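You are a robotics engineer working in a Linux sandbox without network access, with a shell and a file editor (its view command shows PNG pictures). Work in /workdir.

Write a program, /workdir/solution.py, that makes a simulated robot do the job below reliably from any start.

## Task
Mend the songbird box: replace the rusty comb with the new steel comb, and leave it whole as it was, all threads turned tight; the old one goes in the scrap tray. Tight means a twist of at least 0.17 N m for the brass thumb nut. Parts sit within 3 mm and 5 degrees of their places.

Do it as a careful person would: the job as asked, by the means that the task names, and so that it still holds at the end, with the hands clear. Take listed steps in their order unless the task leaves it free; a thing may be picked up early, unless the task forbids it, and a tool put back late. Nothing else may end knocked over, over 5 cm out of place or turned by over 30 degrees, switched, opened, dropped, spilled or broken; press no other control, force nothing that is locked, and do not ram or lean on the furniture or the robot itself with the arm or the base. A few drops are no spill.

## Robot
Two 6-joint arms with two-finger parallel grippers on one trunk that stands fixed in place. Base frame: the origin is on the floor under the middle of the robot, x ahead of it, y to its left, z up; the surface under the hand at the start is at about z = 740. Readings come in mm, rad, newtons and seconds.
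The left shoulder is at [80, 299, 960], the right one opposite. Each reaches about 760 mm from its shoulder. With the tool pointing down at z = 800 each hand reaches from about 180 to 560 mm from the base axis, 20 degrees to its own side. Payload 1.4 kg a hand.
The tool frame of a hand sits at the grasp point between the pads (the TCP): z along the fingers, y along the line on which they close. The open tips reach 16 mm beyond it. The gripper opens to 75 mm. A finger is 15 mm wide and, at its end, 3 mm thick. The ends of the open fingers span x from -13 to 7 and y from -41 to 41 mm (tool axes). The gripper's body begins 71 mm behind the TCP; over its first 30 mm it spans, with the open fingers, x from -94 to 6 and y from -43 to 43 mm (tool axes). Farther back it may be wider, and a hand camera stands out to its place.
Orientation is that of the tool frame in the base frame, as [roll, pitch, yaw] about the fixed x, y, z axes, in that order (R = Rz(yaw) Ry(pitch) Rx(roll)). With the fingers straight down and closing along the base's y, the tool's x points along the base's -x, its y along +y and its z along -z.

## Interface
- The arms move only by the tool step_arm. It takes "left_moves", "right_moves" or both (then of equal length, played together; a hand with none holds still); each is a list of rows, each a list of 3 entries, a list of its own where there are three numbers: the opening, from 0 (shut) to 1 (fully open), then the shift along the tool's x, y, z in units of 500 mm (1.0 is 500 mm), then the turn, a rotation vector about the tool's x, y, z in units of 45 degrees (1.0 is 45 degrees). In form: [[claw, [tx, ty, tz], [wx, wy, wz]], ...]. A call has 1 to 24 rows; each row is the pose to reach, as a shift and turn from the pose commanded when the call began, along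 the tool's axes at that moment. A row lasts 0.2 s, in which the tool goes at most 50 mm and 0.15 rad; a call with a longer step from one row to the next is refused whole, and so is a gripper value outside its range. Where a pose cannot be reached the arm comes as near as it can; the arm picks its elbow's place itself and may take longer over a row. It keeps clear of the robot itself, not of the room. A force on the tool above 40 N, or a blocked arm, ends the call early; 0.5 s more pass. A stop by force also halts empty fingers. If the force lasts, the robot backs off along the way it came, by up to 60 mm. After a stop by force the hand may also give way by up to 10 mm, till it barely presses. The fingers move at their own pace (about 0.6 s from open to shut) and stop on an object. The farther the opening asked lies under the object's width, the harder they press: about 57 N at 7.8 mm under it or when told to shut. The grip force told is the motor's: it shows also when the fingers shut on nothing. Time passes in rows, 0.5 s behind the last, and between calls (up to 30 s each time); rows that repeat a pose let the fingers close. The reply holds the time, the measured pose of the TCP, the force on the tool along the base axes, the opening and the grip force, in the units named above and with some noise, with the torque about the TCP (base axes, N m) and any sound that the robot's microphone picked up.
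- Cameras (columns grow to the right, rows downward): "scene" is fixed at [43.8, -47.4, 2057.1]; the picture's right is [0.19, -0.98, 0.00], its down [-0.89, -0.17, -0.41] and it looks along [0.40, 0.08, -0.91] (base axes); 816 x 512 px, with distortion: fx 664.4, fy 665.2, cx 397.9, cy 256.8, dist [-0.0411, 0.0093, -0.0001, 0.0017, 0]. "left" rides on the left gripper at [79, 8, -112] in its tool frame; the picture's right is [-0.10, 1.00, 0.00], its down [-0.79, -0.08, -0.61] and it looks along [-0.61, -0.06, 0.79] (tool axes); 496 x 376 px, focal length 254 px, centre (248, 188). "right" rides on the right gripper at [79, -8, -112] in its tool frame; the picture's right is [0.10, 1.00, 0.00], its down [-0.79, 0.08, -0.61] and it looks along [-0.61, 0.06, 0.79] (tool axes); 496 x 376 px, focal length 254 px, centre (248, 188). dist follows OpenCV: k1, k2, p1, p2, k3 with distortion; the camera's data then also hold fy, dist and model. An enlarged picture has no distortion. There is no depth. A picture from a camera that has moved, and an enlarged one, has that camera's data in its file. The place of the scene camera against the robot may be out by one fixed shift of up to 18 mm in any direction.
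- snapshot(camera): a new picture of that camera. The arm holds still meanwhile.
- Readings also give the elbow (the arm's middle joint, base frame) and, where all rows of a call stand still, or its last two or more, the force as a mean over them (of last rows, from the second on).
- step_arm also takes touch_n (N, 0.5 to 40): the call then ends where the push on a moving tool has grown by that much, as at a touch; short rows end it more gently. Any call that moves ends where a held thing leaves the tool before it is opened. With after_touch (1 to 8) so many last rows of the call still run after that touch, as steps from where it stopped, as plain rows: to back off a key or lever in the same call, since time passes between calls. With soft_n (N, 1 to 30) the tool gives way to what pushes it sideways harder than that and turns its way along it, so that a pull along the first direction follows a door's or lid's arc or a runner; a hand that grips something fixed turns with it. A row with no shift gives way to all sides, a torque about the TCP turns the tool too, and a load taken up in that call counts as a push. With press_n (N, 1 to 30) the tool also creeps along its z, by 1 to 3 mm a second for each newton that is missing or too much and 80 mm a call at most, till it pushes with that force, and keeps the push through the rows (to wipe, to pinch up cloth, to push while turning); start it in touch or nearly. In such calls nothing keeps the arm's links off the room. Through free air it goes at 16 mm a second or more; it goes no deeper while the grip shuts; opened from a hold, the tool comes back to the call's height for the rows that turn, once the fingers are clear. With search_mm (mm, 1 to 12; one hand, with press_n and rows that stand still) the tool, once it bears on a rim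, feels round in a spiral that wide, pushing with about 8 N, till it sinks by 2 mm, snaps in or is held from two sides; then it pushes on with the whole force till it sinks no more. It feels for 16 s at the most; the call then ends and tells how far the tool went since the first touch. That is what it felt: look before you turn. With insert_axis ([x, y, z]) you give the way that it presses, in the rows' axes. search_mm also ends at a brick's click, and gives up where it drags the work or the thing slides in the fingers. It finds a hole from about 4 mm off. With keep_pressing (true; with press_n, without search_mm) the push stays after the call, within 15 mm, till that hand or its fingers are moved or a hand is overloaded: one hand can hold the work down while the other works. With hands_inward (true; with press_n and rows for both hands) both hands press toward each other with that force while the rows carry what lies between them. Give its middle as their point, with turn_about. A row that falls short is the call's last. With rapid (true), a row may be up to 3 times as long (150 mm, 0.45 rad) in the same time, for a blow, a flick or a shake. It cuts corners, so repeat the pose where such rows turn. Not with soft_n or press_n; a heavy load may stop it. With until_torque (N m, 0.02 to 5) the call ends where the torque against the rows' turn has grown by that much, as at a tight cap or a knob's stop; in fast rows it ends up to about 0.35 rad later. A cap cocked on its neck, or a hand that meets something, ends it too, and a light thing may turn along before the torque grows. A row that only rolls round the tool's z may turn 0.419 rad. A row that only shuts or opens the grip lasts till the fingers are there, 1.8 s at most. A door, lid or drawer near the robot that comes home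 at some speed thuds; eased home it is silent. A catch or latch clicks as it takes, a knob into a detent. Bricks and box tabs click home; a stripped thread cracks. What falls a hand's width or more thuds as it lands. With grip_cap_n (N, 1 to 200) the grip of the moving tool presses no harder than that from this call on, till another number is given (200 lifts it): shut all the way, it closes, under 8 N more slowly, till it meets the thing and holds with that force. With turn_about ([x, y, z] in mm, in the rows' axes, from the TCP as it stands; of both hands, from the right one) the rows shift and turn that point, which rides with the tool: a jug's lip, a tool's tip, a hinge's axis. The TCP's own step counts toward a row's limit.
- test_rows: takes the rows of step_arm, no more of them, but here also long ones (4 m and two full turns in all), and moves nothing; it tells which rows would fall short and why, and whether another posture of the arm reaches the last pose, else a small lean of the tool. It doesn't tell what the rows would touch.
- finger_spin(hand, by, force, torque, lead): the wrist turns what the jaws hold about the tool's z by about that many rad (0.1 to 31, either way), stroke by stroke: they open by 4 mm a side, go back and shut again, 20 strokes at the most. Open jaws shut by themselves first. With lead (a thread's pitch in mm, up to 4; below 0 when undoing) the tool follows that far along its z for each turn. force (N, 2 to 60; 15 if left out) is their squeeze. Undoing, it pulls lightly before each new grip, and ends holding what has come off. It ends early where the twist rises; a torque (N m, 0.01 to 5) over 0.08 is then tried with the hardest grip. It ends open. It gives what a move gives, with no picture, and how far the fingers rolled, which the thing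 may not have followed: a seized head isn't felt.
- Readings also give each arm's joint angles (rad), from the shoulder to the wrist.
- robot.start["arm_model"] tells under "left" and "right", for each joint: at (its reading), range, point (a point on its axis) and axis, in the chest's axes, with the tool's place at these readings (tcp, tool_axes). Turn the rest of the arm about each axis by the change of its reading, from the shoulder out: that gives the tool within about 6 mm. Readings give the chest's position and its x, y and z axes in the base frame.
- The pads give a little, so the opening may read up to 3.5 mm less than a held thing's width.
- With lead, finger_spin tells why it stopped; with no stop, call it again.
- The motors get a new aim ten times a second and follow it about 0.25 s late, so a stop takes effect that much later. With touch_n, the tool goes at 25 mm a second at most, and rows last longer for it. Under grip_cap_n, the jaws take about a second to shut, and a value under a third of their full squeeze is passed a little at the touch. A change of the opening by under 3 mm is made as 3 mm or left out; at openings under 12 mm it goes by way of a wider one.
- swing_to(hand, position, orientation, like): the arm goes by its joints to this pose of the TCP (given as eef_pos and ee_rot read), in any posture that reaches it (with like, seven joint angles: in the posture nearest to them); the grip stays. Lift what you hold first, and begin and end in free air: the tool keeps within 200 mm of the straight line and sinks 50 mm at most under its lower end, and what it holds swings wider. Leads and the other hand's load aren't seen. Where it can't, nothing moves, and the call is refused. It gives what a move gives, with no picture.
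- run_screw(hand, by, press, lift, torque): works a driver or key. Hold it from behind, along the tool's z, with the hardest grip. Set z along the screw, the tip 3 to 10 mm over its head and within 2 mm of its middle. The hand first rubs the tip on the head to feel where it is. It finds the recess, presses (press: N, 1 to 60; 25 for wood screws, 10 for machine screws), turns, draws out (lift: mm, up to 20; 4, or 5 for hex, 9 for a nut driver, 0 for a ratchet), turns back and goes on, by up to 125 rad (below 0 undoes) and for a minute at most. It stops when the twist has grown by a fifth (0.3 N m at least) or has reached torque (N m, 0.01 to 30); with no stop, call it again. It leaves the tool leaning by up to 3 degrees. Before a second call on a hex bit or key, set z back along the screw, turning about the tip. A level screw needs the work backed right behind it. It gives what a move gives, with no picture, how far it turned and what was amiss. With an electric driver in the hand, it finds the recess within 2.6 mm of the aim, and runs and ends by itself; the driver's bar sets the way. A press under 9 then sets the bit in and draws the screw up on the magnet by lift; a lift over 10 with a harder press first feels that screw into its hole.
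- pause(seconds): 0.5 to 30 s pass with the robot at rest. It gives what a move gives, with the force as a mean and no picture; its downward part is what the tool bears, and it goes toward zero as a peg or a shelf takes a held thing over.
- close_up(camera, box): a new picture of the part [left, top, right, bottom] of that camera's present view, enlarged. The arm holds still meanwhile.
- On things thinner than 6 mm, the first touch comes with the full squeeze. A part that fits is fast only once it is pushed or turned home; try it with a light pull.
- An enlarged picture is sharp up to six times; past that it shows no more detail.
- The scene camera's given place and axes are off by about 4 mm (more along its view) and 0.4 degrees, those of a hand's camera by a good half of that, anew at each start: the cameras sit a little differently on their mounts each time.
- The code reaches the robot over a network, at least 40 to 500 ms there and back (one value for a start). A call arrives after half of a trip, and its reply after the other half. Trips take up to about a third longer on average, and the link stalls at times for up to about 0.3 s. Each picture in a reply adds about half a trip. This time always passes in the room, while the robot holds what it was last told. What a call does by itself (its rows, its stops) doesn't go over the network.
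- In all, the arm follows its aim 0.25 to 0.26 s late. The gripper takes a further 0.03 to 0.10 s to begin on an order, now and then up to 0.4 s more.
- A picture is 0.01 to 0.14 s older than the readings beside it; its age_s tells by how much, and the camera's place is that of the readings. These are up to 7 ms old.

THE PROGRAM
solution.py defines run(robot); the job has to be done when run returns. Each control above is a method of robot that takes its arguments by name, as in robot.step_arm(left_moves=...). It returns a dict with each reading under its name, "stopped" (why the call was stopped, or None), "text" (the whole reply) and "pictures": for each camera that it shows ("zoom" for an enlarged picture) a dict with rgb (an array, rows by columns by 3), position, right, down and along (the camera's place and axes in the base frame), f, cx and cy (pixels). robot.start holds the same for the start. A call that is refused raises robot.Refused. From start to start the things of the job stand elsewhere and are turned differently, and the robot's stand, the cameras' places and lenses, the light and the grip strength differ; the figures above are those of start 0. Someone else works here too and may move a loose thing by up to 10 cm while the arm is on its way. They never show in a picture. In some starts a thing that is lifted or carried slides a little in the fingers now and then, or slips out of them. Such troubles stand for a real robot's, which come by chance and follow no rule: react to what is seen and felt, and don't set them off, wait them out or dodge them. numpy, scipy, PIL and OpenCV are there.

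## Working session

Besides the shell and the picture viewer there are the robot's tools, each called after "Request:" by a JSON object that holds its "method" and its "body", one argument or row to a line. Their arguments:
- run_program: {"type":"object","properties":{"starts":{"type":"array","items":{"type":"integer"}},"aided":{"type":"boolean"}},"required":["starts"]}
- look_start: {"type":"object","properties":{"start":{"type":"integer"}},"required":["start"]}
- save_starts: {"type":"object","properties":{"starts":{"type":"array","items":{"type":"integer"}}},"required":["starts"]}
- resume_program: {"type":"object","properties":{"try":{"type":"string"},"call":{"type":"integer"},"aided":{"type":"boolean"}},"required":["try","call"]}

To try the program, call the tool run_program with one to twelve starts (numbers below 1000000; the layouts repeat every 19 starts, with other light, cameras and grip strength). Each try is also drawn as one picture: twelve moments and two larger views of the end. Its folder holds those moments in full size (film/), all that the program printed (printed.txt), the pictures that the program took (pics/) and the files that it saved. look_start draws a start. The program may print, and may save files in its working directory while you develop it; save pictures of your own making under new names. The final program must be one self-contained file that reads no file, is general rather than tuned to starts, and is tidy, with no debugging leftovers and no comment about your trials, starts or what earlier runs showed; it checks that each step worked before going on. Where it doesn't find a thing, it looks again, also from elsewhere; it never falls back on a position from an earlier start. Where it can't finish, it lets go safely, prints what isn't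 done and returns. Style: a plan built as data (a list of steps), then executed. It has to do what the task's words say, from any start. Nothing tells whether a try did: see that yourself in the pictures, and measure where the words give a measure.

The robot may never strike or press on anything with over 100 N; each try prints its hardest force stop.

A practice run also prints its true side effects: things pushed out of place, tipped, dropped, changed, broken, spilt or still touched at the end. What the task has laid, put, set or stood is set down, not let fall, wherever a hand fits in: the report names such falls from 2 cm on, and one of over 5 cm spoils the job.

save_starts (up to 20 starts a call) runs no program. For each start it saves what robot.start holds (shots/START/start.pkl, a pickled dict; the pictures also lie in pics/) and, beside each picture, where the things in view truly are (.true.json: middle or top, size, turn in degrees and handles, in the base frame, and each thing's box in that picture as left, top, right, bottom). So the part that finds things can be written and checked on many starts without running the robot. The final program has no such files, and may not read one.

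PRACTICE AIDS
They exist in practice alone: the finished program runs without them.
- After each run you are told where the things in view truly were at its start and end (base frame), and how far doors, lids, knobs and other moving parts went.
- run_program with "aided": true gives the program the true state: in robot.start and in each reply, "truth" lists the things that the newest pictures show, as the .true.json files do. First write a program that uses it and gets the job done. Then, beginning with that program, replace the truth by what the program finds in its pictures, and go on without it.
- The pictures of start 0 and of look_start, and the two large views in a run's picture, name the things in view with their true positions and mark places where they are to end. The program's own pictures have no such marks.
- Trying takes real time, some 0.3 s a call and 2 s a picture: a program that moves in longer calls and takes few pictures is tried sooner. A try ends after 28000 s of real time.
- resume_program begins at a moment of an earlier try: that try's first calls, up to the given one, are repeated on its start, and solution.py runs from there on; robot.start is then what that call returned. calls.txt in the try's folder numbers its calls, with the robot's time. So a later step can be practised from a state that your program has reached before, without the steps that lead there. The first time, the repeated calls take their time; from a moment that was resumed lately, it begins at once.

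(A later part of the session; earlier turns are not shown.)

```bash
cd /workdir && ls && wc -l src/*.py && grep -n "righting_grasp\|plan_shove\|shove" runs/035_start14/dbg.txt | head -40
```

```text
barfit.py
birdfit.py
build.sh
cal1.pkl
cal1.py
cal2.py
dev.py
dev.sh
dimfit.py
domefit.py
dv.py
e10.py
e11.py
e3.py
e4.py
e5.py
e6.py
e7.py
e8.py
e9.py
ed1.py
ed10.py
ed2.py
ed3.py
ed4.py
ed5.py
ed6.py
ed7.py
ed8.py
ed9.py
exp1.py
exp2.py
fing.py
fing2.py
fits.py
inner.py
kin.py
lastpics.py
mont.py
near.py
o1.txt
o2.txt
old
parts.pkl
pat.py
pics
reach.py
reach2.py
reach3.py
reach4.py
runs
shots
solution.py
src
start0
sub.py
summ.py
t1.py
t10.py
t11.py
t12.py
t13.py
t14.py
t15.py
t16.py
t17.py
t18.py
t19.py
t2.py
t20.py
t21.py
t22.py
t23.py
t24.py
t25.py
t26.py
t27.py
t28.py
t29.py
t3.py
t30.py
t31.py
t32.py
t33.py
t34.py
t35.py
t36.py
t37.py
t38.py
t39.py
t4.py
t40.py
t41.py
t42.py
t43.py
t44.py
t45.py
t46.py
t5.py
t6.py
t7.py
t8.py
t9.py
v
   104 src/a_geom.py
   375 src/b_vis.py
   268 src/c_hand.py
   184 src/d_parts.py
   134 src/e_bench.py
   308 src/f_look.py
   297 src/g_handle.py
   259 src/h_fit.py
   155 src/y_plan.py
   107 src/z_dev.py
  2191 total
32:  righting_grasp -> None 2.8s
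33:  plan_shove -> None 5.5s
65:  righting_grasp -> None 3.1s
66:  plan_shove -> None 5.9s
98:  righting_grasp -> None 3.0s
99:  plan_shove -> None 7.2s
131:  righting_grasp -> None 3.5s
132:  plan_shove -> None 8.0s
164:  righting_grasp -> None 3.4s
165:  plan_shove -> None 8.0s
197:  righting_grasp -> None 3.4s
198:  plan_shove -> None 6.5s
230:  righting_grasp -> None 3.3s
231:  plan_shove -> None 7.9s
263:  righting_grasp -> None 3.3s
264:  plan_shove -> None 6.4s
```

```bash
cd /workdir && cat src/a_geom.py src/b_vis.py
```

```text
import collections
import contextlib
import copy
import itertools
import re

import cv2
import numpy as np
from scipy.spatial import ConvexHull
from scipy.spatial.transform import Rotation

DEG = np.pi / 180
X, Y, UP = np.eye(3)


# ---------------------------------------------------------------- poses

def rot(vector):
    return Rotation.from_rotvec(vector).as_matrix()


def rotvec(matrix):
    return Rotation.from_matrix(matrix[:3, :3]).as_rotvec()


def pose(position=(0, 0, 0), axes=None):
    T = np.eye(4)
    T[:3, 3] = position
    if axes is not None:
        T[:3, :3] = axes
    return T


def inv(T):
    return pose(-T[:3, :3].T @ T[:3, 3], T[:3, :3].T)


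def apply(T, points):
    return np.asarray(points, float) @ T[:3, :3].T + T[:3, 3]


def nudge(x):
    """The pose for a shift x[:3] and a rotation vector x[3:]."""
    return pose(x[:3], rot(x[3:]))


def as_nudge(T):
    return np.r_[T[:3, 3], rotvec(T)]


def level(x, y, z, yaw=0.0):
    return pose((x, y, z), rot([0, 0, yaw * DEG]))


def heading(T):
    return np.arctan2(T[1, 0] - T[0, 1], T[0, 0] + T[1, 1]) / DEG


def lean(T):
    return np.arccos(np.clip(T[2, 2], -1, 1)) / DEG


def wrap(degrees, period=360.0):
    return (degrees + period / 2) % period - period / 2


def raised(T, height):
    return pose((0, 0, height)) @ T


def tool(position=(0, 0, 0), yaw=0.0, pitch=0.0):
    """A hand that faces along yaw, its fingers swung forward from straight down by pitch."""
    return pose(position, rot([0, 0, yaw * DEG]) @ rot([0, -pitch * DEG, 0]) @ np.diag([-1.0, 1, -1]))


def unit(v):
    return v / np.linalg.norm(v, axis=-1, keepdims=True)


def turning(a, b):
    """The shortest rotation that takes the direction a to b."""
    axis = np.cross(a, b)
    sine = np.linalg.norm(axis)
    return rot(np.arctan2(sine, np.dot(a, b)) * (axis / sine if sine > 1e-9 else Y))


def box_points(low, high, step=16):
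    grid = np.meshgrid(*[np.linspace(a, b, int((b - a) / step) + 1 + (b > a)) for a, b in zip(low, high)])
    return np.stack(grid, axis=-1).reshape(-1, 3)


def spread(shift, turn):
    """Covariance of a pose from its errors in mm and degrees, one number or one per axis each."""
    return np.diag(np.r_[np.broadcast_to(shift, 3), np.broadcast_to(turn, 3) * DEG] ** 2 + 1e-12)


def adjoint(T):
    """Carries a small nudge from the frame T into the frame that T is given in."""
    A = np.zeros((6, 6))
    A[:3, :3] = A[3:, 3:] = T[:3, :3]
    A[:3, 3:] = np.cross(T[:3, 3], T[:3, :3].T).T
    return A


# ---------------------------------------------------------------- shapes

def line(a, b, step):
    a, b = np.asarray(a, float), np.asarray(b, float)
    n = max(2, int(np.linalg.norm(b - a) / step))
    share = (np.arange(n)[:, None] + 0.5) / n
    return a + share * (b - a), np.tile(unit(b - a), (n, 1))


class Solid:
    """A convex body. It hides what lies behind it and shows no edges."""

    skin = 0.12

    def __init__(self, corners):
        self.corners = np.asarray(corners, float)
        self.planes = np.unique(np.round(ConvexHull(self.corners).equations, 6), axis=0)
        self.bounds = self.corners.min(axis=0), self.corners.max(axis=0)

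    def edges(self, eye, step):
        return []

    def depth(self, points):
        return -(points @ self.planes[:, :3].T + self.planes[:, 3]).max(axis=1)

    def core(self, step):
        """Points that fill the body, a little way in from its faces."""
        low, high = self.bounds
        points = box_points(np.minimum(low + 2, (low + high) / 2), np.maximum(high - 2, (low + high) / 2), step)
        return points[self.depth(points) > 0.9]

    def gap(self, points):
        """The least distance from the points to the body, or a little less."""
        gaps = np.linalg.norm(points - np.clip(points, *self.bounds), axis=1)
        near = gaps < gaps.min() + 12
        gaps[near] = np.maximum(gaps[near], -self.depth(points[near]))
        return gaps.min()

    def hides(self, eye, points):
        start = self.planes[:, :3] @ eye + self.planes[:, 3] + self.skin
        slope = (points - eye) @ self.planes[:, :3].T
        with np.errstate(divide="ignore", invalid="ignore"):
            t = -start / slope
        enter = np.where(slope < 0, t, 0).max(axis=1)
        leave = np.where(slope >= 0, t, 1).min(axis=1)
        return enter < np.minimum(leave, 1)


class Block(Solid):
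    """A cuboid from the corner low to the corner high; with rounded edges only its outline shows."""

    def __init__(self, low, high, rounding=0.0):
        self.low, self.high = np.array(low, float) + rounding, np.array(high, float) - rounding
        self.rounding = rounding
        corners = [[(self.low, self.high)[(k >> i) & 1][i] for i in range(3)] for k in range(8)]
        if rounding:
            ways = unit(np.array([w for w in np.ndindex(3, 3, 3) if w != (1, 1, 1)]) - 1.0)
            corners = [c + rounding * w for c in np.array(corners) for w in ways]
        super().__init__(corners)

    def edges(self, eye, step):
        found, ends = [], (self.low, self.high)
        for i, j, k in ((0, 1, 2), (1, 2, 0), (2, 0, 1)):
            for u, v in np.ndindex(2, 2):
                a = np.zeros(3)
                a[i], a[j], a[k] = self.low[i], ends[u][j], ends[v][k]
                b = a.copy()
                b[i] = self.high[i]
                facing = [(eye[m] - a[m]) * (2 * s - 1) > self.rounding for m, s in ((j, u), (k, v))]
                if not any(facing) or (self.rounding and all(facing)) or b[i] - a[i] < 1:
                    continue
                out = unit(np.cross(b - a, eye - a))
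                out *= self.rounding * np.sign(out[j] * (2 * u - 1) + out[k] * (2 * v - 1))
                found.append(line(a + out, b + out, step))
        return found


class Circle:
    """A level circular edge, such as the rim of a hole."""

    def __init__(self, x, y, z, radius):
        self.centre, self.radius = np.array([x, y, z], float), radius
        self.corners = self.edges(None, radius / 2)[0][0]

    def edges(self, eye, step):
        a = np.linspace(0, 2 * np.pi, max(12, int(2 * np.pi * self.radius / step)), endpoint=False)
        out = np.c_[np.cos(a), np.sin(a), 0 * a]
        return [(self.centre + self.radius * out, np.cross([0, 0, 1], out))]

    def hides(self, eye, points):
        return np.zeros(len(points), bool)


class Drum(Solid):
    """An upright cylinder; rims tells which of its foot and top show as edges."""

    def __init__(self, x, y, foot, top, radius, rims=(True, True), sides=True):
        self.rims = [Circle(x, y, z, radius) for z in (foot, top)]
        self.shown, self.sides, self.radius = rims, sides, radius
        super().__init__(np.vstack([rim.edges(None, radius / 5)[0][0] for rim in self.rims]))

    def edges(self, eye, step):
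        found = [rim.edges(eye, step)[0] for rim, shown in zip(self.rims, self.shown) if shown]
        away = (eye - self.rims[0].centre)[:2]
        distance = np.linalg.norm(away)
        if self.sides and distance > 1.5 * self.radius:
            for sign in (-1, 1):
                a = np.arctan2(away[1], away[0]) + sign * np.arccos(self.radius / distance)
                out = self.radius * np.array([np.cos(a), np.sin(a), 0])
                found.append(line(self.rims[0].centre + out, self.rims[1].centre + out, step))
        return found


class Ball(Solid):
    """A ball of radius 1 round the origin."""

    skin = 0.0

    def __init__(self):
        super().__init__(unit(np.array([w for w in np.ndindex(3, 3, 3) if w != (1, 1, 1)]) - 1.0))

    def edges(self, eye, step):
        near = 1 / np.linalg.norm(eye)
        points, along = Circle(0, 0, near, np.sqrt(1 - near ** 2)).edges(eye, step)[0]
        axes = turning(UP, eye)
        return [(points @ axes.T, along @ axes.T)]


class Placed:
    """A piece of a shape, stretched by scale and then put at T."""

    def __init__(self, piece, T, scale=(1, 1, 1)):
        self.piece, self.map, self.scale = piece, T @ np.diag([*scale, 1.0]), np.mean(scale)
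        self.back = np.linalg.inv(self.map)
        self.corners = apply(self.map, piece.corners)

    def edges(self, eye, step):
        return [(apply(self.map, points), unit(along @ self.map[:3, :3].T))
                for points, along in self.piece.edges(apply(self.back, eye), step / self.scale)]

    def hides(self, eye, points):
        return self.piece.hides(apply(self.back, eye), apply(self.back, points))


class Lines:
    """Straight edges given by their ends."""

    def __init__(self, *ends):
        self.ends = np.array(ends, float)
        self.corners = self.ends.reshape(-1, 3)

    def edges(self, eye, step):
        return [line(a, b, step) for a, b in self.ends]

    def hides(self, eye, points):
        return np.zeros(len(points), bool)


# ---------------------------------------------------------------- pictures

class View:
    """One picture; mount is the camera's pose in the frame that things are located in."""

    def __init__(self, picture, mount, blockers=()):
        self.rgb, self.mount = picture["rgb"], mount
        self.f, self.centre = float(picture["f"]), np.array([picture["cx"], picture["cy"]]) - 0.5
        self.tone = np.log(cv2.GaussianBlur(self.rgb.astype(np.float32), (0, 0), 0.7) + 12)
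        self.free, self.cache = np.ones(self.rgb.shape[:2], np.uint8), {}
        self.blank(blockers)
        gx, gy = (cv2.Sobel(self.tone, cv2.CV_32F, i, 1 - i) / 8 for i in (1, 0))
        self.tensor = [cv2.GaussianBlur((a * b).sum(2), (0, 0), 0.8) for a, b in ((gx, gx), (gy, gy), (gx, gy))]
        energy = (self.tensor[0] + self.tensor[1])[self.free > 0]
        self.grain = np.sqrt(np.percentile(energy, 35)) if energy.size else 0.0

    def blank(self, bodies):
        """Leaves out what these convex bodies, given by their corners, cover."""
        free = np.ones_like(self.free)
        for corners in bodies:
            cv2.fillConvexPoly(free, cv2.convexHull(np.int32(self.pixels(corners))), 0)
        self.free &= cv2.erode(free, np.ones((7, 7), np.uint8), borderValue=0)

    def blank_edges(self, shape, T):
        """Leaves out the edges that a shape at T accounts for."""
        for column, row in self.pixels(apply(T, Marks(self, shape, T, (), 1.5).points)):
            cv2.circle(self.free, (round(column), round(row)), 3, 0, -1)

    def copy(self, mount):
        view = copy.copy(self)
        view.mount, view.free, view.cache = mount, self.free.copy(), {}
        return view

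    def reduced(self, factor):
        """The same view with pixels that are larger by a whole factor."""
        rows, columns = np.array(self.free.shape) // factor
        shrink = lambda image: cv2.resize(np.float32(image[:rows * factor, :columns * factor]), (columns, rows),
                                          interpolation=cv2.INTER_AREA)
        cx, cy = (self.centre + 0.5) / factor
        view = View(dict(rgb=shrink(self.rgb), f=self.f / factor, cx=cx, cy=cy), self.mount)
        view.free &= shrink(self.free) > 0.9
        return view

    def pixels(self, points):
        local = apply(inv(self.mount), points)
        return local[..., :2] / np.maximum(local[..., 2:], 1) * self.f + self.centre

    @staticmethod
    def read(image, pixels):
        flat = np.float32(pixels).reshape(-1, pixels.shape[-2], 2)
        out = cv2.remap(image, flat, None, cv2.INTER_LINEAR, borderMode=cv2.BORDER_CONSTANT)
        return out.reshape(pixels.shape[:-1] + image.shape[2:])

    def shows(self, pixels):
        return self.read(self.free * np.float32(1), pixels) > 0.99

    def tint(self, corners):
        """The shares of red and blue in the colour of what a convex body covers."""
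        cover = np.zeros_like(self.free)
        cv2.fillConvexPoly(cover, cv2.convexHull(np.int32(self.pixels(corners))), 1)
        colours = self.rgb[cover & self.free > 0]
        colour = np.median(colours, axis=0) if len(colours) else np.zeros(3)
        return colour[::2] / max(colour.sum(), 1)

    def flow(self, blur):
        """Edge direction as a doubled angle, of length 1 at a clear edge and near 0 in clutter."""
        if 0 not in self.cache:
            xx, yy, xy = self.tensor
            scale = self.free / (xx + yy + (2.5 * self.grain) ** 2 + 1e-4)
            self.cache[0] = np.float32(np.dstack([(xx - yy) * scale, 2 * xy * scale]))
        if blur not in self.cache:
            self.cache[blur] = cv2.GaussianBlur(self.cache[0], (0, 0), blur) * np.float32(max(1, blur / 1.6))
        return self.cache[blur]


class Marks:
    """Points on the edges of a shape that a view would show, were the shape at T."""

    def __init__(self, view, shape, T, others, gap, whole=False):
        self.view = view
        eye = apply(inv(T), view.mount[:3, 3])
        middle = np.vstack([part.corners for part in shape]).mean(axis=0)
        step = gap * np.linalg.norm(eye - middle) / view.f
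        edges = [edge for part in shape for edge in part.edges(eye, step)]
        points, along = (np.vstack([edge[i] for edge in edges]) for i in (0, 1))
        edge_of = np.concatenate([np.full(len(edge[0]), i) for i, edge in enumerate(edges)])
        keep = np.ones(len(points), bool)
        for other, place in [(shape, T), *others]:
            to_other = inv(place) @ T
            for part in other:
                keep &= ~part.hides(apply(to_other, eye), apply(to_other, points))
        pixels = view.pixels(apply(T, points))
        way = view.pixels(apply(T, points + 0.1 * step * along)) - pixels
        keep &= (whole or view.shows(pixels)) & (np.linalg.norm(way, axis=1) > 0.02 * gap)
        self.points, self.edge_of, self.way = points[keep], edge_of[keep], unit(way[keep])
        self.normal = self.way[:, ::-1] * [-1, 1]

    def agreement(self, moved, blur):
        """How well edges in the picture run under each point, for sets of the points in the camera's frame."""
        pixels = moved[..., :2] / np.maximum(moved[..., 2:], 1) * self.view.f + self.view.centre
        flow, (nx, ny) = self.view.read(self.view.flow(blur), pixels), np.float32(self.normal.T)
        return flow[..., 0] * (nx * nx - ny * ny) + flow[..., 1] * (2 * nx * ny)

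    def support(self, T, nudges, blur):
        """The summed agreement for each nudge of T."""
        local = inv(self.view.mount) @ T
        axes, shifts = np.float32(local[:3, :3] @ rot(nudges[:, 3:])), np.float32(apply(local, nudges[:, :3]))
        return self.agreement(np.float32(self.points) @ axes.transpose(0, 2, 1) + shifts[:, None], blur).sum(axis=1)

    def likeness(self, T, shifts, blur):
        """A score for each shift of T that is high only where the edges of all directions agree."""
        local = inv(self.view.mount) @ T
        moved = np.float32(apply(local, self.points)) + np.float32(shifts @ local[:3, :3].T)[:, None]
        weights = np.float32(self.way @ [[1, 0.7, 0, -0.7], [0, 0.7, 1, 0.7]]) ** 6
        means = self.agreement(moved, blur) @ weights / (weights.sum(axis=0) + 1)
        shares = np.sqrt(weights.sum(axis=0) + 1e-6)
        return np.log(np.maximum(means, 0.03)) @ shares / shares.sum()

    def measure(self, T, reach):
        """The way to the nearest clear edge across each point, its weight, and its slope by a nudge of T."""
        view = self.view
        pixels = view.pixels(apply(T, self.points))
        across = np.arange(-reach - 2, reach + 2.01, 0.5)
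        grid = pixels[:, None] + across[:, None] * self.normal[:, None]
        profile = sum(view.read(view.tone, grid + k * self.way[:, None]) for k in (-1.5, 0, 1.5)) / 3
        free = view.shows(grid)
        slope = (profile[:, 2:] - profile[:, :-2]) * (free[:, 2:] & free[:, :-2])[..., None]
        joined = (self.edge_of[1:] == self.edge_of[:-1]) & ((self.way[1:] * self.way[:-1]).sum(1) > 0.98)
        pooled, count = slope.copy(), np.ones(len(slope))
        for here, there in ((slice(1, None), slice(None, -1)), (slice(None, -1), slice(1, None))):
            pooled[here] += slope[there] * joined[:, None, None]
            count[here] += joined
        strength = np.linalg.norm(pooled, axis=2) / count[:, None]
        before, here, after = strength[:, :-2], strength[:, 1:-1], strength[:, 2:]
        clear = here ** 2 / (here ** 2 + (1.5 * view.grain) ** 2 + 4e-5)
        merit = ((here > before) & (here >= after)) * clear * here ** 0.3 * np.exp(-(across[2:-2] / reach) ** 2)
        at = np.arange(len(merit)), merit.argmax(axis=1)
        bend = np.minimum(before[at] - 2 * here[at] + after[at], -1e-9)
        offset = across[2:-2][at[1]] + np.clip(0.25 * (before[at] - after[at]) / bend, -0.5, 0.5)
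        weight = clear[at] ** 2 * (merit[at] > 0)
        rates = [((view.pixels(apply(T @ nudge(1e-4 * e), self.points)) - pixels) * self.normal).sum(1) * 1e4
                 for e in np.eye(6)]
        return offset, weight, np.array(rates).T


class Fit:
    """A shape laid onto the edges in some views, from the guess T with covariance cov (in the shape's axes)."""

    def __init__(self, views, shape, T, cov, others=(), search=True):
        self.views, self.shape, self.others = views, shape, others
        self.guess, self.prior = T, np.linalg.inv(cov)
        self.T, self.cov, self.score, self.share, self.count = T, cov, 0.0, 0.0, 0
        starts = self.search(cov) if search else [T]
        results = [result for result in map(self.refine, starts) if result]
        if results:
            self.score, self.share, self.count, self.T, self.cov = max(results, key=lambda result: result[0])
        self.merit = (self.score + 0.25 * self.count) / (self.count + 30)

    def marks(self, T, gap):
        found = [Marks(view, self.shape, T, self.others, gap) for view in self.views]
        return [marks for marks in found if len(marks.points) > 2]

    def evidence(self):
        """The support with each stretch of the picture counted once, by which quite different poses compare."""
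        total = 0.0
        for marks in self.marks(self.T, 2):
            offset, weight, _ = marks.measure(self.T, 2)
            cells = np.unique(marks.view.pixels(apply(self.T, marks.points)) // 5, axis=0, return_inverse=True)[1].ravel()
            total += (np.bincount(cells, weight * np.exp(-offset ** 2) - 0.3) / np.bincount(cells)).sum()
        return total

    def search(self, cov):
        """A few distinct poses with good support, by sampling round the guess ever more finely."""
        marks = self.marks(self.guess, 5)
        if not marks:
            return []
        rates = np.vstack([m.measure(self.guess, 1)[2] for m in marks])
        metric = rates.T @ rates / len(rates)
        blur = float(np.clip(np.sqrt(np.trace(metric @ cov)) / 3, 1, 8))
        random = np.random.default_rng(0)
        pool = np.vstack([np.zeros(6), random.normal(size=(2500, 6)) @ np.linalg.cholesky(cov).T * 1.2])
        for last in (False, False, False, False, True):
            value = sum(m.support(self.guess, pool, round(blur, 1)) for m in marks)
            value -= 0.002 * len(rates) * np.einsum("ni,ij,nj->n", pool, self.prior, pool)
            if last:
                break
            step = np.linalg.cholesky(np.linalg.inv(2 * self.prior + metric / (0.6 * blur) ** 2))
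            best = self.distinct(pool, value, metric, 0.7 * blur, 24)
            pool = np.vstack([best, np.repeat(best, 50, axis=0) + random.normal(size=(50 * len(best), 6)) @ step.T])
            blur = max(1.0, blur * 0.62)
        return [self.guess @ nudge(x) for x in self.distinct(pool, value, metric, 2.0, 3)]

    @staticmethod
    def distinct(pool, value, metric, apart, count):
        pool, chosen = pool[np.argsort(-value)[:600]], []
        while len(pool) and len(chosen) < count:
            chosen.append(pool[0])
            pool = pool[np.einsum("ni,ij,nj->n", pool - pool[0], metric, pool - pool[0]) > apart ** 2]
        return np.array(chosen)

    def refine(self, T):
        for reach in (4, 3, 2, 2):
            marks = self.marks(T, 3)
            if not marks:
                return None
            offset, weight, rates = (np.concatenate(x) for x in zip(*(m.measure(T, reach) for m in marks)))
            away, x = as_nudge(inv(self.guess) @ T), np.zeros(6)
            for _ in range(6):
                miss = offset - rates @ x
                w = 0.3 * weight / (1 + (miss / (0.35 * reach)) ** 2) ** 2
                info = rates.T @ (rates * w[:, None]) + self.prior
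                x = np.linalg.solve(info, rates.T @ (w * offset) - self.prior @ away)
            T = T @ nudge(x)
        hits, away = weight * np.exp(-(miss / 0.8) ** 2), as_nudge(inv(self.guess) @ T)
        return (hits - 0.25).sum() - 0.5 * away @ self.prior @ away, hits.mean(), len(hits), T, np.linalg.inv(info)
```

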